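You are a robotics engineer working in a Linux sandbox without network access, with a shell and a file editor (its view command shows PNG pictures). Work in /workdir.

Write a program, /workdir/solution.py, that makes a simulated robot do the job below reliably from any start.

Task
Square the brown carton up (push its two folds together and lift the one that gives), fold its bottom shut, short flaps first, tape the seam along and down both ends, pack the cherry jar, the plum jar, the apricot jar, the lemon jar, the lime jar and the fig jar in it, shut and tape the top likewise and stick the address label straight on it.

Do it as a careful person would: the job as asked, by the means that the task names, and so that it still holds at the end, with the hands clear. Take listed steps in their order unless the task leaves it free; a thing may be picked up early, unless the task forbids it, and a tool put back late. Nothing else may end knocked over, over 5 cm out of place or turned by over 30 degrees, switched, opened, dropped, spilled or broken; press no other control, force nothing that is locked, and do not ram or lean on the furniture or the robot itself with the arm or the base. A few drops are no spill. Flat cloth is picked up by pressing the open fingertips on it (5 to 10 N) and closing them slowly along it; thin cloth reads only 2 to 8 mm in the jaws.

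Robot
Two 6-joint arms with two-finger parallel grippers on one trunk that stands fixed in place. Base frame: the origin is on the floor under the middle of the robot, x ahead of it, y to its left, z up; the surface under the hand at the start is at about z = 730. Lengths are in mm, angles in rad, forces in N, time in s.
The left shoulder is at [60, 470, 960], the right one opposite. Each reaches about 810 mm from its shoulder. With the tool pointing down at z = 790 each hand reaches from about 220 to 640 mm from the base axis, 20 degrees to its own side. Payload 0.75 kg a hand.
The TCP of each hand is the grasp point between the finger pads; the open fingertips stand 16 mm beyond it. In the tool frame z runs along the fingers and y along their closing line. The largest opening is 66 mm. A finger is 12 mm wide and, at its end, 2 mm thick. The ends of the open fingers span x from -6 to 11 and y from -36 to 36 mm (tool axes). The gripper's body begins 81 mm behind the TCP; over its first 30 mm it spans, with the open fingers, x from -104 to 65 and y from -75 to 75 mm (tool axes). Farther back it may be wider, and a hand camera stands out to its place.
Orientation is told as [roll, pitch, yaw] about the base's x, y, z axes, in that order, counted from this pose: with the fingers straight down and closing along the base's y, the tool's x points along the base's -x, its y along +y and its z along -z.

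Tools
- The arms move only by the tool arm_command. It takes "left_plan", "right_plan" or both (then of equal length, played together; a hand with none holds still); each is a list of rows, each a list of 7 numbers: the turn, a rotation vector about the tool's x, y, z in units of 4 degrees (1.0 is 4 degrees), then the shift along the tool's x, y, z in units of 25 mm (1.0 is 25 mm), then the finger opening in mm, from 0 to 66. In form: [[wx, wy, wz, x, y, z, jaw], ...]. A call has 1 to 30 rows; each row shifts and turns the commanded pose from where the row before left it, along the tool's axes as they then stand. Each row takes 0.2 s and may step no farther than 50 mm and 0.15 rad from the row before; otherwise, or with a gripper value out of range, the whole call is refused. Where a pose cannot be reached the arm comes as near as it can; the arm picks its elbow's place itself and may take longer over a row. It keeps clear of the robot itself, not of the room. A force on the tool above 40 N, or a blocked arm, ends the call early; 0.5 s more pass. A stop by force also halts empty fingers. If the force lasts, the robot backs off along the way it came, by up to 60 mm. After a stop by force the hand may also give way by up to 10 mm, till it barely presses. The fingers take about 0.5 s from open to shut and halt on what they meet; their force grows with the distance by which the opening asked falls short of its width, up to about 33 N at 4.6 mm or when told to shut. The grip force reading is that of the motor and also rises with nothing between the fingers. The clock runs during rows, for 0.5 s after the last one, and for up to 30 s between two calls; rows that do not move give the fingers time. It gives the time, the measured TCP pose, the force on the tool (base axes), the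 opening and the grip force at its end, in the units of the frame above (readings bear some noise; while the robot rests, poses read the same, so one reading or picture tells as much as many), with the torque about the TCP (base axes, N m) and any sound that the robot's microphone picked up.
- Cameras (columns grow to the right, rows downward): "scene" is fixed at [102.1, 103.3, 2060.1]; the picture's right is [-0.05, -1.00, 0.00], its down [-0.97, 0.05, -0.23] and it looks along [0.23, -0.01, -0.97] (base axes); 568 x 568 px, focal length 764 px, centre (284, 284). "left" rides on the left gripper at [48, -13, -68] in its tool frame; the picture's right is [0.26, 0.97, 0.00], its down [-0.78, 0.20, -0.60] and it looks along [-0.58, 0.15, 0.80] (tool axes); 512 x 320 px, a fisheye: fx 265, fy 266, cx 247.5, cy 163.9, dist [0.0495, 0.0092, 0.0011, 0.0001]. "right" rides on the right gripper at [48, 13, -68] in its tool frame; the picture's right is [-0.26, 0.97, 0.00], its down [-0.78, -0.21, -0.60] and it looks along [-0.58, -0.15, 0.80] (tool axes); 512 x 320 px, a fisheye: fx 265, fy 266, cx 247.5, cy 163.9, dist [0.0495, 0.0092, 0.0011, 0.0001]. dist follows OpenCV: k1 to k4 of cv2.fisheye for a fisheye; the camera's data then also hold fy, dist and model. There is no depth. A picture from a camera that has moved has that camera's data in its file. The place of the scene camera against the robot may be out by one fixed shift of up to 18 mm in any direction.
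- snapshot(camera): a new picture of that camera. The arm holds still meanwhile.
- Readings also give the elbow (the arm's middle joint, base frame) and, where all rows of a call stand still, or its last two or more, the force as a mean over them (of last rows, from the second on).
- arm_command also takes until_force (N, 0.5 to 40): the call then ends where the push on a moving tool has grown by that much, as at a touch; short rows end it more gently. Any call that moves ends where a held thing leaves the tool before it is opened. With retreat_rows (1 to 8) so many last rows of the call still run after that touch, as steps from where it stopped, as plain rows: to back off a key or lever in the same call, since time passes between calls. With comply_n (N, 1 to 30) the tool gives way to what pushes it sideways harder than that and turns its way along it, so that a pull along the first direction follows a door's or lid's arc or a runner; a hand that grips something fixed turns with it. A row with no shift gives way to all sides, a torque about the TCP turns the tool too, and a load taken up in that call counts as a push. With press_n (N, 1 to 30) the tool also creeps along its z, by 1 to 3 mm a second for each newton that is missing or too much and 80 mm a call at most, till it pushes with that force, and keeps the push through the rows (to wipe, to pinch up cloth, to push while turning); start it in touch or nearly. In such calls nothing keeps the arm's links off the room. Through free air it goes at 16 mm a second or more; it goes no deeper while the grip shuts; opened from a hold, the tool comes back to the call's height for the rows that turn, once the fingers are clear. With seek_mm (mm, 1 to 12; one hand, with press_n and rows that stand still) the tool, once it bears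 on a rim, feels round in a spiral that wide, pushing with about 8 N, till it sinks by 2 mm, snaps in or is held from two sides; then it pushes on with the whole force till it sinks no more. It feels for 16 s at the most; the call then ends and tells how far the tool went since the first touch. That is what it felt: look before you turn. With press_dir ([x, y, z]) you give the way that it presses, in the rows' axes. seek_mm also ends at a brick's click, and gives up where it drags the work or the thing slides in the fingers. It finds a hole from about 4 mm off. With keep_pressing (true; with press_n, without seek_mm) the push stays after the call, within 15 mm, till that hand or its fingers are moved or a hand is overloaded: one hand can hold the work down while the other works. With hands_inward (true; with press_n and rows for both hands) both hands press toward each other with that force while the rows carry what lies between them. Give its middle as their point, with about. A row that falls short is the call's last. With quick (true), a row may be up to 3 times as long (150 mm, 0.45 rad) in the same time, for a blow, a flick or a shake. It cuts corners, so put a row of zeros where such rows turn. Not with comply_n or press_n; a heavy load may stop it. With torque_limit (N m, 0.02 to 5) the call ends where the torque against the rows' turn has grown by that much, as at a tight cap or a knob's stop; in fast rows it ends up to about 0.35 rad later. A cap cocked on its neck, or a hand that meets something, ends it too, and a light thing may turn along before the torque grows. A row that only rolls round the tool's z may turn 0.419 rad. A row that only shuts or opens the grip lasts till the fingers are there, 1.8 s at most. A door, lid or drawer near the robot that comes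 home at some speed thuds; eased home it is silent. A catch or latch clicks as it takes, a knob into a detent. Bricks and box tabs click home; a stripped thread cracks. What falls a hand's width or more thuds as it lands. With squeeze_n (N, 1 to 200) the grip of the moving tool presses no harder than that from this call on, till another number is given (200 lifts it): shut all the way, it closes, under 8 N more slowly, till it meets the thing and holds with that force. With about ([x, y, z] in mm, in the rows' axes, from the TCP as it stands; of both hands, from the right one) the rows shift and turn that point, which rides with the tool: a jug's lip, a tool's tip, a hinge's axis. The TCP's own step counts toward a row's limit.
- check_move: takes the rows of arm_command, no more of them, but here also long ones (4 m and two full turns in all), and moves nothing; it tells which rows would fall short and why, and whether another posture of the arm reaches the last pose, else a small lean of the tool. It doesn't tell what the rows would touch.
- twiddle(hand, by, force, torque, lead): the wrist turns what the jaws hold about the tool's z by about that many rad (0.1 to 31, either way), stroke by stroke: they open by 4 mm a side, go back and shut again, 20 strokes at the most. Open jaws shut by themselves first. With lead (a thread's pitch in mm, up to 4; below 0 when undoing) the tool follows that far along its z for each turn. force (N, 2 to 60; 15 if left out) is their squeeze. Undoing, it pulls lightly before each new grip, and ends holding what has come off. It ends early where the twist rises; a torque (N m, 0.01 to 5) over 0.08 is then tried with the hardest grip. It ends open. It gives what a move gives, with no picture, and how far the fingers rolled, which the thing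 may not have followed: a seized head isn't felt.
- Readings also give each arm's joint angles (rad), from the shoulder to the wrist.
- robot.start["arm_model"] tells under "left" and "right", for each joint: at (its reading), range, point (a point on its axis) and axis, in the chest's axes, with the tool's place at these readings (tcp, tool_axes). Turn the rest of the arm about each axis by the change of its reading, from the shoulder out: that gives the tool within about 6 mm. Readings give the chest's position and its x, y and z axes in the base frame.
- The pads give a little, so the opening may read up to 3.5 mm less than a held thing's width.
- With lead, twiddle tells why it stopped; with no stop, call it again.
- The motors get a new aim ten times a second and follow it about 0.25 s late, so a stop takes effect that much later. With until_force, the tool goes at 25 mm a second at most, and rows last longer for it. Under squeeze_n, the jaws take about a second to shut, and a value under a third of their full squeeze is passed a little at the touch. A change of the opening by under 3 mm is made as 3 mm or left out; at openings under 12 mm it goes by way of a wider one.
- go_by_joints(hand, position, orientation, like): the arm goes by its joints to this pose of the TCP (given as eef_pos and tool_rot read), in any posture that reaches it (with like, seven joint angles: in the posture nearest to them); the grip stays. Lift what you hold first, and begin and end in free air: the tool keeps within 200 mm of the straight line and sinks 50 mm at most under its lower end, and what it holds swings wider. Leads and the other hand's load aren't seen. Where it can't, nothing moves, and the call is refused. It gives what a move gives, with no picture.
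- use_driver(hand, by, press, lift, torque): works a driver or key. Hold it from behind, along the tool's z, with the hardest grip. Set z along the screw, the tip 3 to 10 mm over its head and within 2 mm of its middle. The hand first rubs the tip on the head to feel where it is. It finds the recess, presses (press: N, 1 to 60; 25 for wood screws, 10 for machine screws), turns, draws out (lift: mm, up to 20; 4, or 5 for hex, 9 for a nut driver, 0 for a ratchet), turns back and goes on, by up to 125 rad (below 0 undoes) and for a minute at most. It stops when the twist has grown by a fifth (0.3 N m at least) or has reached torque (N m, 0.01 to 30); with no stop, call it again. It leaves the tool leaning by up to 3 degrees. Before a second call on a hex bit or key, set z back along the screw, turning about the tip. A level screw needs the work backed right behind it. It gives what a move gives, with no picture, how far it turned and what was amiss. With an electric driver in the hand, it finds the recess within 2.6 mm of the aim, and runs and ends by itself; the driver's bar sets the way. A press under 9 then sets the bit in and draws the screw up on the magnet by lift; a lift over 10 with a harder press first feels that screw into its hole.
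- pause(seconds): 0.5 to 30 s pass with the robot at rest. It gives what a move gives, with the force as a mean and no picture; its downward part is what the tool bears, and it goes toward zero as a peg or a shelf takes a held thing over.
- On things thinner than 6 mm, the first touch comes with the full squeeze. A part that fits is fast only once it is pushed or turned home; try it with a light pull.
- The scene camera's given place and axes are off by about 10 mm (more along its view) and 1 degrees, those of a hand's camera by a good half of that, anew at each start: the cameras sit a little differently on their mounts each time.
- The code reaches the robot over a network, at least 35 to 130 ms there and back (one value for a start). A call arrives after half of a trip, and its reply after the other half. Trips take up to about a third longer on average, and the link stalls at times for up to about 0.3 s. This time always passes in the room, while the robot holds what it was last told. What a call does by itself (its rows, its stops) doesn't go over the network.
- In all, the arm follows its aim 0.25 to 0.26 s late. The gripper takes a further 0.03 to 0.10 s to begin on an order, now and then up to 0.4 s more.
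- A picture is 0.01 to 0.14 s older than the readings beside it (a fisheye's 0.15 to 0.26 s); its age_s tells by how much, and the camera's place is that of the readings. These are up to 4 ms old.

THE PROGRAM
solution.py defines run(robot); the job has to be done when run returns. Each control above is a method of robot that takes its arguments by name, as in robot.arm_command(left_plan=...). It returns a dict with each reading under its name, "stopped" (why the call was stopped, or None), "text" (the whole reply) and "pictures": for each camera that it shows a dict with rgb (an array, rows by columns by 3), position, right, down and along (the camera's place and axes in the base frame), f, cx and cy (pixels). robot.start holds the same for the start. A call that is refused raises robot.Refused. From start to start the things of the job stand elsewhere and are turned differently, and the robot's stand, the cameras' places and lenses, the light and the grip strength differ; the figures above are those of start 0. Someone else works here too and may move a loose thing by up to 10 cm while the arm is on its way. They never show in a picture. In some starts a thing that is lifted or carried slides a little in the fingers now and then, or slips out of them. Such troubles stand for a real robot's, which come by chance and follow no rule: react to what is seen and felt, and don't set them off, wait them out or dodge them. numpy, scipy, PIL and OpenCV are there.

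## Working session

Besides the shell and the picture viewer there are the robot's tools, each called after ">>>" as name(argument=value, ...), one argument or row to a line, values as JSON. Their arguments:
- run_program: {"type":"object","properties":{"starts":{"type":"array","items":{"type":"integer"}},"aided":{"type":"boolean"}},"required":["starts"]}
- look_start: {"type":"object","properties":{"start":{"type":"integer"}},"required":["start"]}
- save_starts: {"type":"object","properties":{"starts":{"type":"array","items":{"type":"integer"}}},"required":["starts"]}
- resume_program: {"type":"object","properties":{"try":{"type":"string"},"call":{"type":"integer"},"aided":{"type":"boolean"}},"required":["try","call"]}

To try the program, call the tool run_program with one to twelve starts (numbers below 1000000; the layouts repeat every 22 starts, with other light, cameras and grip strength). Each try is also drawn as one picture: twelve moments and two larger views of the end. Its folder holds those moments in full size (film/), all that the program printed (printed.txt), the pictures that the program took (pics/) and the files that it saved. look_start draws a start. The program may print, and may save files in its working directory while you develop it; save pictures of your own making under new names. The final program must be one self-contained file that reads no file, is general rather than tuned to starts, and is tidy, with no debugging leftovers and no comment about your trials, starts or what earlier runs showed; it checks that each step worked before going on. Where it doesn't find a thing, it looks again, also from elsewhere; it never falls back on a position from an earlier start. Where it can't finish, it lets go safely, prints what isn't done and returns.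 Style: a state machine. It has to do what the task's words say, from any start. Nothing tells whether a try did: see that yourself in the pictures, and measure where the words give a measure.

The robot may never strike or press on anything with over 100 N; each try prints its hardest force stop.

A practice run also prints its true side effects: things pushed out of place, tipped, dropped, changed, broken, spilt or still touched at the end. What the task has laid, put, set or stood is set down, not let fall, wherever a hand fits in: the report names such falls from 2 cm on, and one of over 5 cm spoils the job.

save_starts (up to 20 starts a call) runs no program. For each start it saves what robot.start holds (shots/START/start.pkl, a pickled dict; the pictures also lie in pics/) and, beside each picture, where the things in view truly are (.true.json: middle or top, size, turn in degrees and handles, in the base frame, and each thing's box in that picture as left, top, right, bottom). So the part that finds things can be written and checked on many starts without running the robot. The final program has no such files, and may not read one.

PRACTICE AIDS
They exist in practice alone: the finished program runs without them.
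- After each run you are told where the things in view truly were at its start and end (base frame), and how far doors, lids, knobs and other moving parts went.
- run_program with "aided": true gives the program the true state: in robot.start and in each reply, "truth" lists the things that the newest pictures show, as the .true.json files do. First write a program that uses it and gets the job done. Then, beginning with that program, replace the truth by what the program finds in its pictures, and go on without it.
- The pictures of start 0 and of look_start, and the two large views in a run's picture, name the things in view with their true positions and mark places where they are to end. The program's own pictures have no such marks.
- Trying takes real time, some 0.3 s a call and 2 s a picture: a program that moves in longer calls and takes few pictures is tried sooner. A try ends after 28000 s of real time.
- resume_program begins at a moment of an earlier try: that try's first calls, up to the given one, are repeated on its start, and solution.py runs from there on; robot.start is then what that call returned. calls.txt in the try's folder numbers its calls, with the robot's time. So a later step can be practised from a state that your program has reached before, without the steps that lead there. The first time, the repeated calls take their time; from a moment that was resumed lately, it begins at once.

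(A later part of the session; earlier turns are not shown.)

```bash
cd /workdir && for s in 0 1 12 17; do echo "== $s"; grep -v "^     #" runs/096_start$s/log.txt | awk '/^fold_short/{c++} c>=2' | grep -v "note: \['heard" | cut -c1-170 | head -34; done
```

```text
== 0
fold_short @751
TROUBLE fold_short the left hand has no way to work at [488. 109. 946.] [1753, 1744, 867, 808]
  [1144] at S[335,-10,38,0,-48,-41,-44,-39] t[-0.01,-0.0,843.39]
== 1
fold_short @174
  [263] pair L e[0,1,0] 0d F[2,-1,2] g0 R e[1,1,0] 0d F[1,0,2] g0 S[360,127,50,-3,80,0,66,-2] t[-0.0,0.0,916.97]
  [272] pair L e[-10,-17,12] 2d F[-9,-8,18] g0 R e[16,6,16] 3d F[13,20,8] g0 S[364,123,50,-3,137,0,137,-2] t[-0.0,0.0,916.97]
  [275] pair L e[0,1,-2] 0d F[0,0,-3] g0 R e[3,0,-4] 1d F[4,8,-1] g0 S[362,127,50,-3,82,-1,81,-1] t[0.0,0.0,916.97]
  [276] pair L e[1,0,-3] 0d F[1,-1,-4] g0 R e[0,1,-1] 1d F[1,0,-3] g0 S[362,127,50,-3,82,-1,80,-1] t[0.0,0.0,916.97]
  [283] look 182-188 [0.89] S[364,128,50,-3,80,-5,79,0] err[1.1,0.9,0.2,-0.0,-2.0,-4.3,-1.9,1.3]
fold_long @188
  [297] pinched 2.4 R e[1,3,5] 1d F[-2,-3,2] g2 S[360,129,50,-3,82,-1,80,0] t[-0.0,0.0,917.1]
  [303] held L e[5,4,11] 1d F[11,4,24] g0 R e[1,4,5] 1d F[-2,-1,2] g2 S[360,129,50,-3,100,-1,80,0] t[0.0,0.0,916.97]
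  [307] 55 L e[0,-1,10] 1d F[6,3,20] g0 R e[-3,4,6] 1d F[-1,-4,4] g3 S[357,125,48,0,101,-3,87,53] t[-0.0,0.0,916.97]
  [332] look 204-211 [0.94] S[323,36,31,0,82,-2,85,31] err[-0.6,-1.6,-0.0,-0.0,-2.9,-1.3,0.0,-1.3]
fold_last @211
  [344] pinched 2.3 R e[2,1,2] 1d F[-1,-3,1] g2 S[322,37,31,0,85,-2,85,32] t[-0.01,0.01,917.76]
  [362] look 220-226 [0.95] S[324,34,31,0,82,31,85,31] err[0.2,0.4,0.5,0.3,-3.3,-0.2,0.0,-0.9]
press_long @226
  [370] pair L e[-1,0,0] 0d F[-1,-1,2] g0 R e[-2,0,-1] 0d F[1,0,2] g0 S[324,33,30,0,85,31,85,32] t[-0.0,0.0,916.98]
  [375] pair L e[3,-4,15] 2d F[0,-1,17] g0 R e[1,3,18] 2d F[0,2,14] g0 S[327,29,31,0,90,90,90,90] t[0.0,0.0,916.98]
  [378] pair L e[0,1,0] 0d F[3,-5,-1] g0 R e[0,-1,-2] 0d F[2,1,-3] g0 S[325,33,31,0,87,51,87,51] t[0.0,0.0,916.96]
  [380] pair L e[0,0,1] 1d F[1,-2,-3] g0 R e[0,-1,-2] 0d F[-1,0,-3] g0 S[325,33,31,0,87,51,87,51] t[0.0,0.0,916.96]
  [386] look 234-240 [0.97] S[325,33,31,0,82,51,85,48] err[0.1,0.0,0.2,-0.3,-5.1,0.4,-2.0,-2.7]
fetch_gun @240
  [393] gun [550,466,757] 7 err[-1.0,4.2,-2.3][-0.0,0.1,0.4]
  OFF left [ 0.03 -0.12  2.65 -1.3   0.08 -1.69] [ 0.05 -0.12  2.66 -1.57  0.1  -1.43]
  [400] pinched 21.8 L e[2,-1,1] 1d F[-5,0,3] g22 S[325,33,31,0,82,51,85,48]
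  [409] grip [144,33,109] droop 38 err[1.6,4.1,-8.3][-0.0,2.3,0.4]
aim_gun @251
  [420] grip [95,32,153] droop 58 err[-10.9,5.7,-68.6][0.0,21.1,2.5]
  [420] aimed L e[0,1,1] 0d F[0,-2,-7] g22 S[325,36,31,0,82,51,87,50] t[-0.0,0.0,916.8] roller[-156,3,44] h97 ax[0,1]
hold_shut @257
  [430] held L e[0,2,7] 1d F[0,-3,-5] g22 R e[3,0,-1] 1d F[2,2,30] g30 S[326,39,32,0,90,90,90,88] t[0.0,0.0,916.93] roller[-158,3,49] h97 ax[0,1]
tape @262
  [432] (-160,40) {} L e[-2,1,6] 1d F[-1,9,-9] g22 R e[4,0,-1] 1d F[0,1,30] g30 S[326,39,32,0,90,90,90,88] t[0.0,0.0,916.93] roller[-160,64,61] h98 ax[-1,20]
  [434] (-129,-55) {} L e[0,0,0] 1d F[1,-10,-2] g22 R e[4,0,-1] 1d F[0,1,29] g30 S[326,39,32,0,90,90,90,88] t[0.0,0.0,916.93] roller[-129,62,-41] h97 ax[-2,20]
  [436] grip [99,33,150] droop 57 err[-7.9,3.0,-61.3][-0.0,18.7,1.4]
== 12
fold_short @580
  [912] pair L e[2,0,0] 0d F[3,-1,2] g0 R e[0,1,2] 0d F[-2,0,3] g0 S[348,9,42,0,-42,-41,-44,-42] t[-0.0,-0.01,843.44]
  [920] pair L e[-4,-1,0] 1d F[1,-1,3] g0 R e[10,9,14] 3d F[3,0,6] g0 S[357,20,42,0,132,-41,136,-42] t[0.0,-0.0,843.4]
  [924] pair L e[0,0,-5] 1d F[0,-1,-4] g0 R e[3,0,1] 0d F[3,6,-2] g0 S[357,20,42,0,76,-42,80,-42] t[0.0,0.0,843.12]
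  [925] pair L e[1,0,-4] 1d F[1,-1,-4] g0 R e[-3,2,2] 0d F[1,0,-4] g0 S[357,20,42,0,76,-42,80,-42] t[0.0,0.0,843.12]
  [931] look 589-595 [0.95] S[356,19,42,0,76,-41,79,-43] err[-0.9,-0.9,-0.3,0.3,-0.5,0.7,0.0,-0.8]
raise_long @595
  [939] pinched 2.4 L e[1,-1,-1] 1d F[-4,7,2] g2 S[357,21,42,0,76,-39,80,-43] t[-0.0,-0.0,843.32]
  [953] look 602-608 [0.95] S[370,32,36,0,76,-7,79,-41] err[-0.1,-1.7,0.4,-0.2,-0.5,-1.8,0.0,1.0]
fold_over @608
  [966] caged R e[1,1,4] 1d F[0,1,2] g10 S[370,32,36,0,76,-6,85,-41] t[0.0,0.0,843.42]
  [975] held L e[3,-3,3] 1d F[2,-1,5] g0 R e[1,0,2] 0d F[-1,-1,4] g10 S[371,32,36,0,104,-6,87,-42] t[-0.0,-0.0,843.19]
  [977] 28 L e[1,-4,1] 1d F[2,0,4] g0 R e[-2,2,3] 1d F[-1,6,0] g11 S[373,33,38,0,105,14,88,-42] t[-0.0,-0.0,843.19]
  [979] 46 L e[1,-4,-1] 1d F[4,-3,4] g0 R e[1,1,6] 1d F[-4,-2,7] g10 S[372,42,45,0,104,32,88,-42] t[-0.0,0.0,843.18]
  note: ['stopped in row 1 (right hand): the held thing left the tool; the commanded pose is now the measured one']
TROUBLE fold_over a move was cut short: stopped in row 1 (right hand): the held thing left the tool; the commanded pose is now the measured one [1779, 384, 408]
  [980] at L e[-1,0,0] 0d F[-2,3,0] g0 R e[1,1,6] 1d F[-1,0,3] g10 S[372,42,45,0,98,33,88,-42] t[-0.0,0.0,843.19]
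recover @625
  [1000] look 630-639 [0.95] S[344,24,57,0,76,4,80,-41] err[-0.4,-1.4,0.3,-0.2,-0.5,-1.3,0.6,0.0]
fold_over @639
  [1011] caged R e[2,0,0] 0d F[-1,0,4] g10 S[345,24,56,0,76,5,90,-42] t[0.0,0.0,843.22]
  [1017] held L e[2,0,4] 0d F[2,0,5] g0 R e[2,0,-1] 0d F[-1,0,3] g10 S[345,24,56,0,102,5,91,-42] t[-0.0,0.0,843.18]
  [1019] 28 L e[1,-1,3] 1d F[2,-1,2] g0 R e[0,1,0] 1d F[-2,1,4] g11 S[346,27,61,0,102,16,91,-42] t[-0.0,-0.0,843.2]
  note: ['stopped in row 6 (right hand): the held thing left the tool; the commanded pose is now the measured one']
TROUBLE fold_over a move was cut short: stopped in row 6 (right hand): the held thing left the tool; the commanded pose is now the measured one [1777, 384, 408]
  [1021] at L e[1,-1,3] 0d F[1,-1,2] g0 R e[0,-1,0] 0d F[-1,-3,6] g10 S[345,30,62,0,102,34,90,-42] t[-0.0,0.0,843.19]
recover @650
  [1041] look 655-664 [0.95] S[326,3,76,0,76,2,80,-40] err[0.8,-1.2,-0.1,0.3,-0.5,-2.6,0.6,0.0]
fold_over @664
  [1051] caged R e[-2,-1,-3] 0d F[-1,0,3] g10 S[325,3,76,0,76,5,92,-40] t[0.0,0.01,843.25]
  [1059] held L e[1,1,6] 1d F[1,0,4] g0 R e[-2,-1,-4] 1d F[-1,0,3] g10 S[325,4,76,0,99,5,94,-41] t[-0.0,-0.0,843.13]
  [1062] 28 L e[0,1,5] 1d F[2,1,5] g0 R e[-2,0,-1] 0d F[-6,-4,4] g9 S[326,6,78,0,100,19,92,-41] t[0.0,0.0,843.09]
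  [1063] 46 L e[0,1,5] 1d F[0,0,4] g0 R e[0,0,4] 1d F[-6,-5,12] g8 S[326,6,78,0,100,37,92,-41] t[0.0,0.0,843.09]
  [1072] taken L e[1,0,2] 0d F[-6,10,4] g0 R e[2,0,4] 1d F[-5,-5,12] g8 S[326,6,78,0,86,43,93,-41] t[0.0,-0.0,843.37]
== 17
fold_short @574
  [902] pair L e[3,0,0] 1d F[2,-1,2] g0 R e[-3,-1,0] 1d F[0,1,1] g0 S[343,0,45,0,-43,-38,-45,-40] t[0.0,-0.01,843.44]
  [910] pair L e[-3,-4,-1] 0d F[-1,0,3] g0 R e[12,8,16] 3d F[2,-1,13] g0 S[354,13,45,0,131,-38,136,-44] t[0.0,-0.0,843.39]
  [914] pair L e[2,0,-4] 1d F[0,0,-4] g0 R e[1,-1,-2] 0d F[2,4,-2] g0 S[354,12,45,0,75,-39,80,-40] t[-0.0,0.0,843.12]
  [915] pair L e[4,-1,-4] 1d F[0,0,-3] g0 R e[0,-1,4] 1d F[0,1,-3] g0 S[354,12,45,0,75,-39,80,-40] t[-0.0,0.0,843.12]
  [921] look 583-589 [0.95] S[355,14,45,0,74,-37,78,-43] err[0.7,1.4,-0.1,-0.2,-0.9,2.2,0.0,-2.2]
raise_long @589
  [930] pinched 2.4 L e[0,0,-2] 0d F[-2,5,4] g2 S[353,13,45,0,75,-37,80,-43] t[0.0,-0.0,843.32]
  [944] look 597-603 [0.95] S[363,31,36,0,74,-5,80,-41] err[0.7,1.0,0.1,-0.7,-0.8,-0.0,0.3,-0.4]
fold_over @603
  [955] caged R e[1,2,0] 0d F[0,0,2] g10 S[362,29,36,0,75,-5,91,-40] t[0.0,-0.0,843.38]
  [964] held L e[3,3,7] 1d F[3,-1,4] g0 R e[2,1,-2] 0d F[0,0,2] g10 S[363,29,36,0,100,-5,93,-40] t[-0.0,0.0,843.21]
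  [966] 28 L e[2,1,6] 1d F[3,-1,3] g0 R e[-3,0,0] 0d F[1,7,-2] g10 S[363,32,39,0,100,16,93,-40] t[-0.0,0.01,843.2]
  [968] 46 L e[1,1,6] 1d F[2,1,2] g0 R e[0,0,6] 1d F[-5,-5,14] g9 S[363,32,39,0,100,36,94,-40] t[-0.0,0.0,843.21]
  [978] taken L e[1,2,2] 0d F[-6,8,3] g0 R e[1,0,6] 1d F[-1,0,11] g8 S[363,32,39,0,86,42,95,-40] t[0.0,-0.0,843.39]
  [982] out L e[2,0,3] 1d F[-6,5,3] g0 R e[1,1,4] 1d F[2,5,-4] g20 S[365,28,39,0,86,40,86,-40] t[-0.0,-0.01,843.27]
  [985] pinned L e[3,-1,9] 2d F[-4,5,24] g0 R e[0,1,5] 1d F[1,4,-4] g20 S[365,28,39,0,90,90,90,-40] t[-0.0,-0.0,843.27]
  [1005] both L e[4,-1,9] 2d F[-5,6,29] g0 R e[2,5,14] 2d F[0,0,13] g0 S[365,28,39,0,90,90,90,90] t[-0.0,-0.0,843.31]
  [1015] look 637-643 [0.95] S[367,29,39,0,87,51,87,50] err[1.8,0.7,0.2,0.3,-0.1,-1.8,-0.2,-1.5]
fetch_gun @643
  [1027] gun [617,383,756] -13 err[5.0,3.0,-2.8][-0.1,0.1,-0.3]
  [1036] pinched 21.7 L e[4,-1,-2] 0d F[-4,0,5] g22 S[366,29,39,0,87,51,87,50] t[-0.0,-0.0,843.26]
  [1040] grip [148,33,98] droop 35 err[5.4,2.5,-3.8][0.0,0.5,-0.2]
aim_gun @658
  [1053] grip [147,33,99] droop 36 err[-0.7,0.3,-2.4][-0.0,0.9,0.6]
  [1053] aimed L e[-1,-2,5] 1d F[-1,2,-3] g22 S[365,28,39,0,87,53,87,51] t[-0.01,-0.0,843.35] roller[-161,-4,45] h95 ax[0,-1]
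hold_shut @665
  [1064] held L e[-2,-2,4] 1d F[0,2,-4] g22 R e[-4,1,-4] 0d F[-2,0,24] g30 S[365,29,39,0,90,90,90,88] t[-0.0,-0.0,843.25] roller[-163,-5,44] h95 ax[0,-1]
tape @672
  [1066] (-160,40) {} L e[-3,-1,7] 1d F[0,9,-7] g22 R e[-3,1,-4] 0d F[-3,0,25] g30 S[365,29,39,0,90,90,90,88] t[-0.0,-0.0,843.25] roller[-164,-1,46] h95 ax[0,0]
  [1068] (-129,-55) {} L e[-2,-1,8] 1d F[0,-1,-1] g22 R e[-3,1,-4] 0d F[-2,0,26] g30 S[365,29,39,0,90,90,90,88] t[-0.0,-0.0,843.25] roller[-131,-1,-48] h95 ax[0,0]
  [1069] grip [147,34,99] droop 36 err[0.5,-0.6,-1.9][0.0,0.7,0.4]
  [1071] (-129,-55) {} L e[-2,-2,7] 1d F[0,-2,-1] g22 R e[-3,1,-5] 0d F[2,4,26] g30 S[365,29,39,0,90,90,90,88] t[-0.0,-0.0,843.25] roller[-132,-1,-49] h95 ax[0,0]
  [1073] (-120.5,-55) {'rip': 1,'snap': 1} L e[-1,1,-3] 1d F[-4,-6,-5] g22 R e[-3,1,-5] 0d F[-5,-2,25] g30 S[366,28,39,0,90,90,90,88] t[-0.0,-0.0,843.26] roller[-119,3,-5
```

```bash
cd /workdir && awk '/^fetch_label/{c=1} c' runs/096_start17/log.txt | cut -c1-200 | head -70; tail -12 runs/096_start17/calls.txt | cut -c1-150
```

```text
fetch_label @730
     #732 l n9 lag[-1,-7,7] 2d dq[0.6,-0.4,-0.3,0.3,-0.9,-0.1] F[-5,6,-2] g65.8
     #732 r n9 lag[-1,-1,9] 1d dq[0.0,-1.3,0.7,0.2,-0.5,-0.3] F[-6,-6,-4] g66.1
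  [1162] label 2 err[1.5,0.1,0.0][0.0,0.0,-0.5]
     #736 l n9 lag[-7,5,4] 1d dq[-0.5,-2.4,1.2,0.1,0.1,-0.4] F[4,-4,2] g65.8
     #737 r n11 lag[2,0,2] 1d dq[-0.1,-0.3,0.2,-0.7,-0.5,1.0] F[1,1,2] g24.1
     #739 r n5 lag[-3,-5,-5] 1d dq[-0.1,-0.5,1.3,-0.1,0.4,0.4] F[1,2,1] g24.1
     #740 r n1 lag[-2,-1,17] 1d dq[-0.0,-2.6,0.9,-0.8,1.0,0.7] F[4,3,-3] g24.1
     #741 r n1 lag[1,1,21] 1d dq[-0.0,-2.5,0.3,-0.7,0.7,0.5] F[-1,-1,-3] g24.1
     #742 r n1 lag[-4,-5,-3] 1d dq[-0.1,-0.9,1.5,-0.1,0.7,0.1] F[0,1,2] g24.1
     #743 r n4 lag[-1,-3,2] 0d dq[-0.1,-0.7,0.9,0.2,-0.3,-0.3] F[-4,-3,3] g24.1
     #744 r n1 lag[-1,-2,21] 1d dq[-0.0,-3.1,1.8,0.3,-0.0,0.1] F[4,3,-5] g24.1
     #745 r n1 lag[3,2,23] 2d dq[-0.0,-2.7,0.5,0.2,0.6,0.1] F[-2,-1,-4] g24.1
     #746 r n1 lag[-3,1,2] 1d dq[0.2,-0.8,0.7,-0.2,0.4,-0.1] F[-3,-3,3] g24.1
     #747 r n6 lag[-3,1,-2] 1d dq[0.3,-0.3,0.6,-0.1,0.3,0.6] F[-4,-4,3] g24.1
     #748 r n3 lag[-5,0,-6] 1d dq[0.3,-0.1,0.8,-0.3,0.5,0.7] F[-9,-8,8] g0.0
  [1180] pinched 0.0 R e[2,2,8] 1d F[-9,-8,8] g0 S[366,28,39,0,90,90,90,90] t[-0.0,0.0,842.97]
     #749 r n5 lag[-3,1,19] 1d dq[0.2,-2.7,1.3,-0.1,0.5,0.2] F[4,3,-4] g0.0
  [1182] peeling R e[-1,0,-1] 0d F[4,3,-4] g0 S[366,28,39,0,90,90,90,90] t[-0.0,0.0,842.97]
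     #750 r n11 lag[3,1,24] 2d dq[-0.2,-2.2,-0.5,-0.9,0.8,1.0] F[0,0,-4] g0.0
  [1184] peeled R e[-3,-2,1] 0d F[0,0,-4] g0 S[366,28,39,0,90,90,90,90] t[-0.0,0.0,842.97]
lay_label @750
     #751 r n4 lag[1,-1,24] 1d dq[-0.0,-2.2,-0.8,3.0,1.4,-3.1] F[-1,0,-3] g0.0
     #753 r n15 lag[0,-1,-4] 1d dq[-0.1,0.3,0.5,0.9,0.1,-0.2] F[1,1,2] g0.0
     #754 r n1 lag[0,2,14] 1d dq[0.1,-1.6,0.2,0.6,0.1,0.0] F[4,3,-3] g0.0
     #755 r n1 lag[4,1,0] 0d dq[-0.1,0.3,-0.7,-0.2,-0.1,0.6] F[-4,-3,2] g0.0
     #756 r n1 lag[0,-1,16] 2d dq[-0.1,-2.0,0.4,-0.1,0.4,0.1] F[4,4,-3] g0.0
     #758 r n10 lag[-3,-4,-9] 2d dq[0.0,0.4,1.0,0.3,-0.0,0.0] F[0,-3,8] g0.0
  [1196] laid R e[3,2,5] 1d F[0,-3,8] g0 S[366,28,39,0,90,90,90,90] t[-0.0,0.0,842.97]
     #759 l n10 lag[-2,-6,7] 1d dq[0.5,-0.3,-0.6,0.5,-0.3,0.3] F[-8,8,-2] g39.9
     #760 l n1 lag[-3,-3,23] 2d dq[0.3,-2.9,1.1,0.2,-0.5,-0.2] F[0,0,-2] g39.9
     #761 l n1 lag[-2,-1,24] 2d dq[0.0,-3.0,1.0,0.2,-0.2,-0.5] F[8,-7,1] g39.9
     #762 l n1 lag[-1,-4,30] 3d dq[0.1,-2.6,-0.9,0.6,0.5,-0.0] F[9,-8,0] g39.9
     #763 l n4 lag[0,-2,3] 1d dq[0.0,-0.4,0.2,0.3,-0.2,-0.7] F[-3,4,1] g39.9
     #764 l n4 lag[-2,2,-13] 1d dq[0.1,0.9,0.7,-0.5,-0.4,-0.3] F[6,-3,20] g39.5
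  [1203] pressed L e[-4,-3,0] 1d F[6,-3,20] g40 R e[3,2,5] 1d F[1,0,7] g0 S[366,28,39,0,90,90,90,90] t[-0.0,0.0,842.97]
     #765 l n2 lag[1,-4,26] 3d dq[0.1,-3.1,0.9,0.3,-0.6,-0.6] F[-2,1,-2] g39.9
     #766 l n2 lag[-1,-5,30] 3d dq[0.2,-3.7,1.4,0.6,-0.8,-0.1] F[11,-10,0] g39.9
     #767 l n4 lag[-5,1,-12] 1d dq[0.3,0.2,1.7,-0.3,-1.0,-0.5] F[-7,10,13] g39.5
  [1207] pressed L e[-1,-2,0] 0d F[-7,10,13] g40 R e[3,2,5] 1d F[0,1,8] g0 S[366,28,39,0,90,90,90,90] t[-0.0,0.0,842.97]
     #768 l n2 lag[2,-6,33] 4d dq[0.1,-3.3,-0.1,0.3,-0.1,-0.4] F[1,0,-3] g39.9
     #769 l n2 lag[1,-6,29] 3d dq[0.1,-3.2,0.4,0.6,-0.4,-0.1] F[10,-11,0] g39.9
     #770 l n4 lag[-3,2,-14] 1d dq[0.1,0.5,1.4,-0.4,-1.0,-0.6] F[-3,3,14] g39.5
  [1210] pressed L e[-3,-3,2] 1d F[-3,3,14] g40 R e[3,2,5] 1d F[2,2,6] g0 S[366,28,39,0,90,90,90,90] t[-0.0,0.0,842.97]
     #771 l n2 lag[3,-8,33] 4d dq[0.2,-3.0,-0.6,0.4,-0.3,0.1] F[0,0,-4] g39.9
     #772 l n3 lag[0,-2,32] 4d dq[0.0,-3.5,0.7,0.4,-0.6,-0.4] F[0,1,-3] g39.9
     #773 r n2 lag[-5,-4,-16] 3d dq[0.0,1.0,1.0,-0.2,-0.5,0.5] F[-1,0,4] g13.6
     #774 r n14 lag[-1,-1,11] 1d dq[-0.1,-1.6,0.5,-0.0,0.3,-0.1] F[2,1,-4] g14.0
TROUBLE lay_label arm_command was refused: the controller broke the call off; the robot may have moved [2114, 875, 2292, 863, 851, 404, 2148, 339]
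  [1217] at L e[-5,-5,-3] 1d F[0,0,-2] g40 S[365,28,39,0,90,90,90,90] t[0.0,0.0,842.96]
recover @776
     #778 l n2 lag[-1,-3,18] 2d dq[0.2,-2.4,1.1,0.2,-1.0,-0.2] F[0,1,1] g49.7
     #779 r n4 lag[29,-70,8] 19d dq[-3.7,-6.6,-1.3,-19.0,3.5,7.7] F[1,0,2] g24.1
TROUBLE recover the left hand cannot reach [406.  14. 957.] [1386, 894, 378]
  [1226] at L e[-1,1,-8] 1d F[1,0,1] g50 R e[-30,69,0] 19d F[1,0,2] g24 S[365,28,39,0,90,90,90,90] t[0.0,0.0,842.96]
recover @780
     #782 l n2 lag[0,-2,19] 2d dq[0.1,-2.3,0.6,0.2,-0.4,-0.2] F[-10,10,-2] g59.8
     #783 r n4 lag[33,-63,-11] 19d dq[-5.1,-7.1,0.6,-18.7,0.1,8.3] F[-3,-4,-1] g33.9
TROUBLE recover the left hand cannot reach [406.  15. 948.] [1386, 894, 378]
  [1229] at L e[-1,0,-9] 1d F[-10,9,-1] g60 R e[-34,62,20] 19d F[-3,-4,-1] g34 S[365,28,39,0,90,90,90,90] t[0.0,0.0,842.96]
recover @784
     #786 l n2 lag[-1,-2,19] 2d dq[0.1,-3.3,2.6,0.2,-1.6,-0.5] F[-9,10,-1] g65.8
     #787 r n4 lag[32,-50,-29] 19d dq[-5.4,-6.7,2.3,-17.9,-3.1,7.6] F[-3,-4,-1] g44.1
TROUBLE recover the left hand cannot reach [406.  13. 939.] [1386, 894, 378]
  [1234] at L e[-1,-1,-8] 1d F[-8,8,0] g66 R e[-33,49,39] 19d F[-3,-4,-1] g44 S[365,28,39,0,90,90,90,90] t[0.0,0.0,842.96]
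776 1223.2 s pause
777 1224.1 s arm_command
778 1225.5 s arm_command
779 1225.5 s snapshot
780 1227.1 s pause
781 1228.0 s arm_command
782 1229.4 s arm_command
783 1229.6 s snapshot
784 1231.2 s pause
785 1232.1 s arm_command
786 1233.5 s arm_command
787 1233.5 s snapshot
```

```bash
cd /workdir && ls runs/096_start0/p_4[0-6]*; ls runs/096_start17/p_6[5-9]* runs/096_start17/p_7[0-2]*; cat dev/show.py; cat dev/t_fit.py | head -40; cat dev/env.py; cat /tmp/t9.py
```

```text
runs/096_start0/p_400_left.pkl
runs/096_start0/p_409_left.pkl
runs/096_start0/p_416_left.pkl
runs/096_start0/p_427_left.pkl
runs/096_start0/p_438_left.pkl
runs/096_start0/p_455_left.pkl
runs/096_start17/p_658_left.pkl
runs/096_start17/p_665_left.pkl
runs/096_start17/p_676_left.pkl
runs/096_start17/p_686_left.pkl
runs/096_start17/p_705_left.pkl
runs/096_start17/p_727_left.pkl
runs/096_start17/p_728_right.pkl
"""show.py run glob cols [crop l t r b] [scale]"""
import sys,glob,pickle
from PIL import Image,ImageDraw
d=sorted(glob.glob(f'/workdir/runs/{sys.argv[1]}*'))[-1]; fs=sorted(sum((glob.glob(f'{d}/p_{g}.pkl') for g in sys.argv[2].split(',')),[])); cols=int(sys.argv[3]); a=[float(x) for x in sys.argv[4:]]
ims=[]
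for f in fs:
    im=Image.fromarray(pickle.load(open(f,'rb'))['pic']['rgb']).point(lambda v:255*(v/255)**0.7)
    if len(a)>=4: im=im.crop(a[:4])
    k=a[-1] if len(a) in(1,5) else 1; im=im.resize((int(im.width*k),int(im.height*k)),Image.BICUBIC); ImageDraw.Draw(im).text((3,3),f.split('/')[-1][2:-4],fill=(255,0,0)); ims.append(im)
w,h=max(i.width for i in ims),max(i.height for i in ims); W=Image.new('RGB',(cols*w,h*((len(ims)+cols-1)//cols)))
for k,im in enumerate(ims): W.paste(im,(w*(k%cols),h*(k//cols)))
W.save('/workdir/v/a.png')
exec(open('/workdir/dev/env.py').read())
import time
from PIL import Image, ImageDraw
h=open('/workdir/dev/harness.py').read(); exec(h[h.index('def true_tube'):h.index('def _show')])
def overlay(p,c,solids,centre,reach=210):
    v=View(p,centre,reach,reach/140); im=np.clip(v.colours,0,1.2)**0.7/1.14*255; d=v.draw(solids); e=np.zeros(d.shape,bool); e[1:]|=d[1:]!=d[:-1]; e[:,1:]|=d[:,1:]!=d[:,:-1]
    im[e]=0.5*im[e]+(0,60,127); return Image.fromarray(im.astype(np.uint8))
def sorted_plates(p,c): return c.plates(p.T[:3,3])
def sheet(ims,cols=6,name='a'):
    w,hh=ims[0][0].size; W=Image.new('RGB',(cols*w,hh*((len(ims)+cols-1)//cols)))
    for k,(im,t) in enumerate(ims): ImageDraw.Draw(im).text((3,3),t,fill=(255,0,0)); W.paste(im,(w*(k%cols),hh*(k//cols)))
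    W.save(f'/workdir/v/{name}.png')
def truth_of(d,guess):
    g=types.SimpleNamespace(truth=d['truth'],fix=d['fix'] if d['fix'] is not None else np.eye(4)); 
    if isinstance(guess,Lying): g.th=guess.opening
    c=true_carton(g,guess); return None if c is guess else c
import sys, glob, pickle
exec(''.join(open(f).read() for f in sorted(glob.glob('/workdir/src/[a-y]_*.py'))))
np.set_printoptions(precision=2, suppress=True, linewidth=170)
class _R: start = pickle.load(open('/workdir/shots/0/start.pkl', 'rb'))
job = Job(_R); rig = job.rig
def best(side, paths):
    return max([rig.ease(side, q, p) for p in paths for q in postures(side, p[0])] + [-1])
def limits(side, path):
    q = postures(side, path[0]); 
    if not q: return 'far'
    q = q[0]; out = [q]
    for T in path[1:]:
        q = nearest_posture(side, T, q)
        if q is None: return 'far'
        out.append(q)
    return np.min(out, 0), np.max(out, 0)
import types
M = types.ModuleType('sol'); sys.modules['sol'] = M; M.__dict__.update(globals())
def ck(run, state, k=0):
    global job, rig
    job, _ = pickle.load(open(sorted(glob.glob(f'/workdir/runs/{run}*/ck_*_{state}.pkl'))[k], 'rb')); rig = job.rig
    for a in rig.arms.values(): a.__dict__.setdefault('bearing', np.zeros(3))
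def pic(f):
    d = pickle.load(open(f, 'rb')); p = Picture.__new__(Picture); p.__dict__.update(d['pic']); return p, d
exec(open('/workdir/dev/t_fit.py').read())
exec(h[h.index('def true_gun'):h.index('_travel = ')])
ints=lambda v:np.round(v,1).tolist()
ims=[]
for f in sorted(glob.glob('/workdir/runs/096*/p_*_left.pkl')):
    p,d=pic(f)
    if d['state'] not in('fetch_gun','aim_gun','tape') or not d['truth'] or 'red tape gun' not in d['truth']: continue
    if d['truth']['red tape gun']['centre'][2]<800: continue
    g=types.SimpleNamespace(truth=d['truth'],fix=d['fix'],loads={'left':[1]}); A=forward('left',d['q']['left']); T=true_gun(g,A[:3,:3]@inv(GUN_GRASP)[:3,:3])
    dr=lambda G:-math.degrees(rotvec(G[:3,:3] @ turn(X, 180))[1])
    view = View(p, apply(A @ gun_grip(42), [-175, 32, 16]), 75, 0.4)
    fits=[trace_gun(view, A @ gun_grip(a), vec(6, 2, 5, 1, 8, 3)) for a in (35,42,49,56)]
    G,sh=max(fits,key=lambda f:f[1]); E=inv(T)@G
    print(f[18:35],f'true {dr(inv(A)@T):.0f}',ints(apply(inv(A)@T,GUN_GRASP[:3,3])),[(round(dr(inv(A)@G)),round(s,2)) for G,s in fits],ints(E[:3,3]))
    if np.abs(E[:3,3]).max()>12 or sh<0.7: ims+=[(overlay(p,None,[apply(K,s) for s in (ROLL,ROLL_FACE,HANDLE)],apply(G,[-175,32,16]),90),f[18:35]) for K in (G,T)]
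sheet(ims,4)
```

```bash
cd /workdir && python3 dev/show.py 096_start17 '665_left,676_left,686_left,705_left' 2
```

```text
(no output)
```

View /workdir/v/a.png

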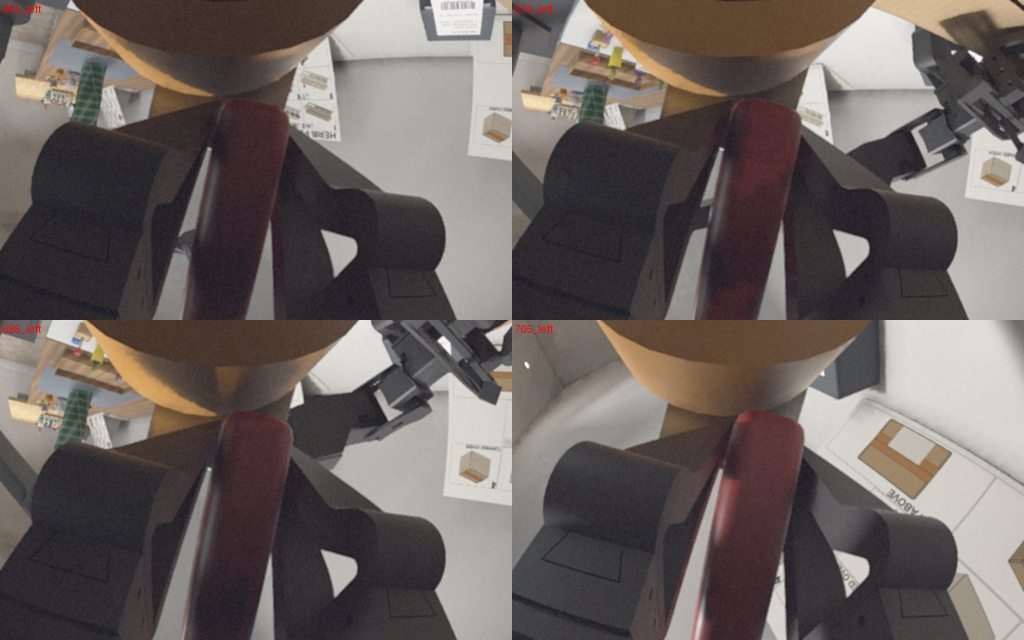

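```bash
cd /workdir && for d in runs/096_start* runs/091_start* runs/09[2-5]_start*; do echo -n "$d: "; grep -v "^     #" $d/log.txt | awk '/^[a-z_]+ @/{s=$1} / look /{ if (s ~ /fold_long|fold_last|press_long|raise_long|fold_over|draw_near|flip/) {match($0,/S\[[-0-9]+,[-0-9]+,[-0-9]+/); printf "%s %s] ", substr(s,1,7), substr($0,RSTART+1,RLENGTH-1)} }'; echo; done | cut -c1-330; cat /tmp/s1.py /tmp/s2.py
```

```text
runs/096_start0: fold_lo [335,43,34] fold_la [335,41,35] press_l [339,39,36] flip [381,92,11] draw_ne [349,4,43] 
runs/096_start1: fold_lo [323,36,31] fold_la [324,34,31] press_l [325,33,31] flip [381,92,10] draw_ne [345,4,44] raise_l [370,34,37] 
runs/096_start12: fold_lo [328,39,33] fold_la [334,38,33] press_l [334,37,34] flip [381,88,11] draw_ne [342,7,44] raise_l [370,32,36] 
runs/096_start14: 
runs/096_start17: fold_lo [330,41,34] fold_la [330,39,34] press_l [336,39,35] flip [387,90,13] draw_ne [345,0,44] raise_l [363,31,36] fold_ov [367,29,39] 
runs/096_start3: 
runs/096_start7: fold_lo [328,38,33] fold_la [323,38,34] press_l [329,36,36] 
runs/096_start9: fold_lo [330,43,34] fold_la [333,42,34] press_l [333,41,36] 
runs/091_start12: 
runs/091_start14: 
runs/091_start3: 
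runs/091_start7: 
runs/091_start9: 
runs/092_start7: 
runs/093_start7: 
runs/094_start7: 
runs/095_start7: 
exec(open('/workdir/dev/scan.py').read())
job.packed={}; job.label=pose([620,-110,805])
def row(fn,flaps,rim,xs,ys,yaws):
    for yaw in yaws:
        for y in ys:
            print(f' yaw{yaw} y{y}:', ' | '.join(scan(fn,Standing(x,y,yaw,0,*flaps,rim=rim)) for x in xs))
print('fold_short top x=340,355,370,385'); row(job.fold_short,(-46,-40,-44,-40),UPRIGHT,(340,355,370,385),(-10,15,40),(32,38,44))
print('fold_over'); row(job.fold_over,(76,-5,78,-40),UPRIGHT,(350,367,385),(18,36,54),(31,37,43))
exec(open('/workdir/dev/scan.py').read())
for rim,P in ((BOTTOM_UP,TAPE_PLACE),(UPRIGHT,SHUT_PLACE)):
  for dyaw in (-7,0,7):
    job.carton=Standing(P[0],P[1],P[2]+dyaw,0,85,50,85,50,rim=rim)
    for d in (37,55):
        job.gun_grip=gun_grip(d); rig.loads['left']=gun_load(job.gun_grip)
        st=[(-165,90,95,0,0)]+[s for part in ROLLER_WAY.values() for s in part]; o=[]
        for s in st:
            T=job.roller(s)[0]; w=np.linalg.norm(T[:3,3]-200*T[:3,2]-shoulder('left')); q=postures('left',T)
            y=why('left',q[0],[T]) if q else 'far'
            if y: o.append(f'{s[:2]} {w:.0f} {y}')
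        print(rim,dyaw,d,'; '.join(o))grep: runs/091_start12/log.txt: No such file or directory
grep: runs/091_start14/log.txt: No such file or directory
grep: runs/091_start3/log.txt: No such file or directory
grep: runs/091_start7/log.txt: No such file or directory
grep: runs/091_start9/log.txt: No such file or directory
```

```bash
cd /workdir && awk '/^fold_over @608/{c=1} c' runs/096_start12/log.txt | cut -c1-150 | sed -n 8,50p; python3 - <<'E'
import pickle,glob
E
sed -n 620,632p runs/096_start12/calls.txt | cut -c1-200; ls runs/096_start12 | grep -v "^p_\|^ck_"
```

```text
     #616 r n2 lag[-1,1,0] 0d dq[-0.0,-0.3,0.1,0.2,0.4,-0.3] F[0,1,2] g9.9
  [966] caged R e[1,1,4] 1d F[0,1,2] g10 S[370,32,36,0,76,-6,85,-41] t[0.0,0.0,843.42]
     #617 l n16 lag[-5,-2,3] 1d dq[0.3,-2.2,3.6,0.3,-2.2,-1.0] F[-10,8,-2] g0.0
     #618 l n1 lag[-5,-1,27] 3d dq[0.2,-4.2,2.7,0.5,-1.4,-0.7] F[11,-9,2] g0.0
     #619 l n1 lag[-2,1,23] 3d dq[0.0,-4.1,3.1,0.1,-1.8,-0.6] F[-3,1,-4] g0.0
     #620 l n1 lag[-3,-1,7] 1d dq[0.2,-2.0,2.4,0.1,-1.3,-0.5] F[5,-4,3] g0.0
     #621 l n10 lag[-5,-1,-4] 1d dq[0.2,-0.5,1.8,0.5,-1.0,-0.6] F[2,-1,5] g0.0
  [975] held L e[3,-3,3] 1d F[2,-1,5] g0 R e[1,0,2] 0d F[-1,-1,4] g10 S[371,32,36,0,104,-6,87,-42] t[-0.0,-0.0,843.19]
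     #622 r n9 lag[5,1,22] 3d dq[-0.6,-2.5,0.5,-1.5,0.2,2.3] F[-1,6,0] g11.1
  [977] 28 L e[1,-4,1] 1d F[2,0,4] g0 R e[-2,2,3] 1d F[-1,6,0] g11 S[373,33,38,0,105,14,88,-42] t[-0.0,-0.0,843.19]
     #623 r n6 lag[2,-1,-1] 1d dq[-0.4,0.0,0.2,-0.7,-0.3,1.4] F[-4,-2,7] g10.2
  [979] 46 L e[1,-4,-1] 1d F[4,-3,4] g0 R e[1,1,6] 1d F[-4,-2,7] g10 S[372,42,45,0,104,32,88,-42] t[-0.0,0.0,843.18]
  note: ['stopped in row 1 (right hand): the held thing left the tool; the commanded pose is now the measured one']
     #624 l n6 lag[-8,-9,125] 3d dq[1.1,-5.4,-13.8,0.9,14.5,7.6] F[-2,3,0] g0.0
TROUBLE fold_over a move was cut short: stopped in row 1 (right hand): the held thing left the tool; the commanded pose is now the measured one [1779,
  [980] at L e[-1,0,0] 0d F[-2,3,0] g0 R e[1,1,6] 1d F[-1,0,3] g10 S[372,42,45,0,98,33,88,-42] t[-0.0,0.0,843.19]
recover @625
     #627 l n2 lag[1,-1,3] 0d dq[0.0,-0.3,-0.1,0.0,0.0,0.0] F[1,0,0] g10.0
     #628 r n2 lag[3,-5,-13] 1d dq[-0.5,1.0,0.4,-0.1,-0.1,0.0] F[-3,-1,8] g19.4
     #629 l n11 lag[-1,1,19] 2d dq[-0.0,-2.3,0.4,0.0,-0.1,-0.0] F[-1,0,-3] g10.0
     #630 r n10 lag[3,1,16] 2d dq[-0.5,-1.5,-0.6,-1.0,0.6,1.3] F[0,0,-5] g19.7
     #631 r n2 lag[4,-1,20] 2d dq[-0.4,-1.7,-0.6,-0.1,0.2,0.5] F[0,0,-4] g65.8
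     #633 r n7 lag[-5,-3,19] 3d dq[0.6,-2.1,-0.9,-0.5,0.5,0.2] F[0,1,-4] g65.8
     #634 l n13 lag[0,1,2] 1d dq[-0.0,-0.5,0.1,-0.1,-0.2,0.2] F[3,-5,3] g66.0
     #638 l n6 lag[1,5,2] 1d dq[-0.6,-0.4,-0.2,-0.4,0.6,-0.4] F[5,-3,3] g66.0
     #638 r n6 lag[-3,-5,6] 2d dq[-0.3,-2.1,0.7,-0.4,-0.2,-0.0] F[5,3,3] g65.8
  [1000] look 630-639 [0.95] S[344,24,57,0,76,4,80,-41] err[-0.4,-1.4,0.3,-0.2,-0.5,-1.3,0.6,0.0]
fold_over @639
     #640 r n12 lag[0,1,-2] 0d dq[0.3,0.2,-0.0,-0.9,-0.3,0.9] F[1,1,2] g39.8
     #642 r n2 lag[-6,-7,-13] 2d dq[0.3,0.4,1.3,0.4,0.6,0.1] F[1,1,2] g39.8
     #643 r n1 lag[-6,-5,5] 1d dq[0.1,-1.9,1.4,-0.1,1.0,0.6] F[1,7,-3] g39.8
     #644 r n9 lag[-4,-7,-11] 2d dq[0.0,0.3,1.4,-1.0,0.1,1.2] F[-1,-1,4] g39.8
     #645 r n2 lag[-3,-8,-11] 2d dq[0.1,0.3,1.4,0.2,0.1,0.3] F[-1,0,4] g9.7
  [1011] caged R e[2,0,0] 0d F[-1,0,4] g10 S[345,24,56,0,76,5,90,-42] t[0.0,0.0,843.22]
     #646 l n14 lag[0,-4,-4] 1d dq[0.1,0.8,-0.5,0.5,-0.0,-0.3] F[-5,6,-2] g0.0
     #647 l n10 lag[-6,1,-13] 1d dq[0.3,1.1,0.7,0.2,-0.4,-0.5] F[2,0,5] g0.0
  [1017] held L e[2,0,4] 0d F[2,0,5] g0 R e[2,0,-1] 0d F[-1,0,3] g10 S[345,24,56,0,102,5,91,-42] t[-0.0,0.0,843.18]
     #648 r n9 lag[-2,-10,-12] 2d dq[-0.5,0.4,1.7,-0.8,-0.7,1.7] F[-2,1,4] g10.9
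  [1019] 28 L e[1,-1,3] 1d F[2,-1,2] g0 R e[0,1,0] 1d F[-2,1,4] g11 S[346,27,61,0,102,16,91,-42] t[-0.0,-0.0,843.2]
  note: ['stopped in row 6 (right hand): the held thing left the tool; the commanded pose is now the measured one']
     #649 r n6 lag[-4,-8,-16] 2d dq[-0.4,1.3,1.3,-0.6,-0.9,0.9] F[-1,-3,6] g9.5
TROUBLE fold_over a move was cut short: stopped in row 6 (right hand): the held thing left the tool; the commanded pose is now the measured one [1777,
  [1021] at L e[1,-1,3] 0d F[1,-1,2] g0 R e[0,-1,0] 0d F[-1,-3,6] g10 S[345,30,62,0,102,34,90,-42] t[-0.0,0.0,843.19]
620 972.3 s arm_command
621 974.9 s arm_command
622 977.3 s arm_command
623 979.1 s arm_command
624 980.4 s arm_command
625 980.5 s snapshot
626 982.0 s pause
627 983.0 s arm_command
628 983.9 s arm_command
629 986.7 s arm_command
630 989.2 s arm_command
631 990.8 s arm_command
632 992.2 s go_by_joints
calls.txt
film
film.png
log.txt
pics
printed.txt
solution.py
```

```bash
cd /workdir && for s in 0 3 4 17; do echo "== $s"; grep -v "^     #" runs/097_start$s/log.txt | awk '/^lay_label/{c=1} c' | cut -c1-230 | grep -v "pressed L\|pressed R" | head -16; done; python3 /tmp/s2.py | cut -c1-420
```

```text
== 0
lay_label @100
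variant 1
above wall 1.2 {'name': 'address label', 'centre': [425.0, 83.0, 787.0], 'size': [76.0, 114.0, 0.0], 'yaw': -56.0, 'tilt': 36, 'foot_top_z': [756.0, 818.0]}
laid wall 1.3 {'name': 'address label', 'centre': [408.0, 74.0, 764.0], 'size': [76.0, 114.0, 0.0], 'yaw': -56.0, 'tilt': 22, 'foot_top_z': [743.0, 785.0]}
pressed wall 1.4 {'name': 'address label', 'centre': [406.0, 72.0, 762.0], 'size': [76.0, 114.0, 0.0], 'yaw': -56.0, 'tilt': 39, 'foot_top_z': [742.0, 781.0]}
opened wall 1.3 {'name': 'address label', 'centre': [405.0, 72.0, 759.0], 'size': [76.0, 114.0, 0.0], 'yaw': -56.0, 'tilt': 26, 'foot_top_z': [742.0, 775.0]}
out wall 1.3 {'name': 'address label', 'centre': [405.0, 72.0, 759.0], 'size': [76.0, 114.0, 0.0], 'yaw': -56.0, 'tilt': 19, 'foot_top_z': [743.0, 776.0]}
out wall 0.7 {'name': 'address label', 'centre': [403.0, 70.0, 743.0], 'size': [76.0, 114.0, 0.0], 'yaw': -56.0, 'tilt': 0, 'foot_top_z': [743.0, 743.0]}
out wall 0.7 {'name': 'address label', 'centre': [403.0, 70.0, 743.0], 'size': [76.0, 114.0, 0.0], 'yaw': -56.0, 'tilt': 0, 'foot_top_z': [743.0, 743.0]}
up wall 0.7 {'name': 'address label', 'centre': [403.0, 70.0, 743.0], 'size': [76.0, 114.0, 0.0], 'yaw': -56.0, 'tilt': 0, 'foot_top_z': [743.0, 743.0]}
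parked wall 0.7 {'name': 'address label', 'centre': [403.0, 70.0, 743.0], 'size': [76.0, 114.0, 0.0], 'yaw': -56.0, 'tilt': 0, 'foot_top_z': [743.0, 743.0]}
(48,) wall 1.1 {'name': 'address label', 'centre': [403.0, 70.0, 743.0], 'size': [76.0, 114.0, 0.0], 'yaw': -56.0, 'tilt': 0, 'foot_top_z': [743.0, 743.0]}
(28, 8) wall 1.1 {'name': 'address label', 'centre': [402.0, 70.0, 743.0], 'size': [76.0, 114.0, 0.0], 'yaw': -56.0, 'tilt': 0, 'foot_top_z': [743.0, 743.0]}
(-12, -32) wall 1.0 {'name': 'address label', 'centre': [399.0, 72.0, 743.0], 'size': [76.0, 114.0, 0.0], 'yaw': -57.0, 'tilt': 0, 'foot_top_z': [743.0, 743.0]}
(-50,) wall 0.9 {'name': 'address label', 'centre': [398.0, 73.0, 743.0], 'size': [76.0, 114.0, 0.0], 'yaw': -58.0, 'tilt': 0, 'foot_top_z': [743.0, 743.0]}
== 3
lay_label @133
variant 1
above wall 0.9 {'name': 'address label', 'centre': [423.0, 90.0, 784.0], 'size': [76.0, 114.0, 0.0], 'yaw': -54.0, 'tilt': 37, 'foot_top_z': [753.0, 816.0]}
laid wall 1.1 {'name': 'address label', 'centre': [408.0, 76.0, 763.0], 'size': [76.0, 114.0, 0.0], 'yaw': -54.0, 'tilt': 21, 'foot_top_z': [743.0, 783.0]}
pressed wall 1.9 {'name': 'address label', 'centre': [407.0, 75.0, 761.0], 'size': [76.0, 114.0, 0.0], 'yaw': -54.0, 'tilt': 20, 'foot_top_z': [743.0, 780.0]}
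opened wall 1.9 {'name': 'address label', 'centre': [405.0, 74.0, 758.0], 'size': [76.0, 114.0, 0.0], 'yaw': -54.0, 'tilt': 16, 'foot_top_z': [743.0, 774.0]}
out wall 1.9 {'name': 'address label', 'centre': [394.0, 68.0, 760.0], 'size': [76.0, 114.0, 0.0], 'yaw': -54.0, 'tilt': 19, 'foot_top_z': [743.0, 778.0]}
out wall 1.4 {'name': 'address label', 'centre': [382.0, 58.0, 762.0], 'size': [76.0, 114.0, 0.0], 'yaw': -54.0, 'tilt': 21, 'foot_top_z': [743.0, 782.0]}
out wall 1.7 {'name': 'address label', 'centre': [367.0, 46.0, 765.0], 'size': [76.0, 114.0, 0.0], 'yaw': -54.0, 'tilt': 24, 'foot_top_z': [743.0, 787.0]}
up wall 1.9 {'name': 'address label', 'centre': [360.0, 44.0, 814.0], 'size': [76.0, 114.0, 0.0], 'yaw': -59.0, 'tilt': 43, 'foot_top_z': [772.0, 856.0]}
parked wall 1.3 {'name': 'address label', 'centre': [294.0, -334.0, 1016.0], 'size': [76.0, 114.0, 0.0], 'yaw': 18.0, 'tilt': 90, 'foot_top_z': [948.0, 1085.0]}
(48,) wall 1.2 {'name': 'address label', 'centre': [292.0, -335.0, 1018.0], 'size': [76.0, 114.0, 0.0], 'yaw': 18.0, 'tilt': 90, 'foot_top_z': [950.0, 1086.0]}
(28, 8) wall 1.2 {'name': 'address label', 'centre': [290.0, -336.0, 1018.0], 'size': [76.0, 114.0, 0.0], 'yaw': 18.0, 'tilt': 90, 'foot_top_z': [952.0, 1085.0]}
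(-12, -32) wall 1.2 {'name': 'address label', 'centre': [288.0, -337.0, 1019.0], 'size': [76.0, 114.0, 0.0], 'yaw': 18.0, 'tilt': 90, 'foot_top_z': [953.0, 1085.0]}
(-50,) wall 1.2 {'name': 'address label', 'centre': [286.0, -337.0, 1019.0], 'size': [76.0, 114.0, 0.0], 'yaw': 18.0, 'tilt': 90, 'foot_top_z': [954.0, 1084.0]}
== 4
== 17
lay_label @103
variant 0
above wall 1.0 {'name': 'address label', 'centre': [423.0, 96.0, 787.0], 'size': [76.0, 114.0, 0.0], 'yaw': -55.0, 'tilt': 37, 'foot_top_z': [756.0, 818.0]}
laid wall 1.8 {'name': 'address label', 'centre': [406.0, 84.0, 763.0], 'size': [76.0, 114.0, 0.0], 'yaw': -55.0, 'tilt': 22, 'foot_top_z': [743.0, 784.0]}
opened wall 1.4 {'name': 'address label', 'centre': [405.0, 83.0, 760.0], 'size': [76.0, 114.0, 0.0], 'yaw': -55.0, 'tilt': 18, 'foot_top_z': [742.0, 778.0]}
out wall 1.2 {'name': 'address label', 'centre': [394.0, 74.0, 761.0], 'size': [76.0, 114.0, 0.0], 'yaw': -55.0, 'tilt': 19, 'foot_top_z': [743.0, 779.0]}
out wall 1.2 {'name': 'address label', 'centre': [382.0, 65.0, 762.0], 'size': [76.0, 114.0, 0.0], 'yaw': -55.0, 'tilt': 21, 'foot_top_z': [743.0, 782.0]}
out wall 1.2 {'name': 'address label', 'centre': [367.0, 56.0, 765.0], 'size': [76.0, 114.0, 0.0], 'yaw': -55.0, 'tilt': 25, 'foot_top_z': [743.0, 788.0]}
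up wall 1.0 {'name': 'address label', 'centre': [357.0, 55.0, 814.0], 'size': [76.0, 114.0, 0.0], 'yaw': -60.0, 'tilt': 43, 'foot_top_z': [772.0, 856.0]}
parked wall 1.0 {'name': 'address label', 'centre': [300.0, -332.0, 1022.0], 'size': [76.0, 114.0, 0.0], 'yaw': 19.0, 'tilt': 90, 'foot_top_z': [954.0, 1091.0]}
(48,) wall 0.9 {'name': 'address label', 'centre': [298.0, -333.0, 1023.0], 'size': [76.0, 114.0, 0.0], 'yaw': 17.0, 'tilt': 90, 'foot_top_z': [956.0, 1091.0]}
(28, 8) wall 1.4 {'name': 'address label', 'centre': [295.0, -334.0, 1024.0], 'size': [76.0, 114.0, 0.0], 'yaw': 17.0, 'tilt': 90, 'foot_top_z': [957.0, 1091.0]}
(-12, -32) wall 1.3 {'name': 'address label', 'centre': [293.0, -335.0, 1024.0], 'size': [76.0, 114.0, 0.0], 'yaw': 17.0, 'tilt': 90, 'foot_top_z': [958.0, 1091.0]}
(-50,) wall 1.2 {'name': 'address label', 'centre': [292.0, -335.0, 1024.0], 'size': [76.0, 114.0, 0.0], 'yaw': 17.0, 'tilt': 90, 'foot_top_z': [958.0, 1090.0]}
917.0 -7 37 
917.0 -7 55 (128, -10) 597 q2=0.18; (120.5, -12) 593 q2=0.27; (145, 70) 617 far
917.0 0 37 
917.0 0 55 (-165, 90) 610 far
917.0 7 37 
917.0 7 55 (-165, 90) 634 far; (-160, 40) 602 q2=0.08
845.0 -7 37 (-129, -55) 417 stand=0.10; (-120.5, -55) 416 stand=0.15
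845.0 -7 55 (-129, -55) 472 stand=0.10; (-120.5, -55) 471 stand=0.15; (132, 4) 596 q1=0.29 q2=0.21; (128, -10) 611 far; (120.5, -12) 607 far; (120.5, -35) 604 q1=0.04 q2=-0.00; (120.5, -60) 602 q1=0.04 q2=0.08; (145, 70) 611 far
845.0 0 37 (-129, -55) 445 stand=0.17; (-120.5, -55) 443 stand=0.23
845.0 0 55 (-129, -55) 497 stand=0.17; (-120.5, -55) 496 stand=0.23
845.0 7 37 (-129, -55) 473 stand=0.27
845.0 7 55 (-165, 90) 603 q2=0.05; (-129, -55) 522 stand=0.27
```

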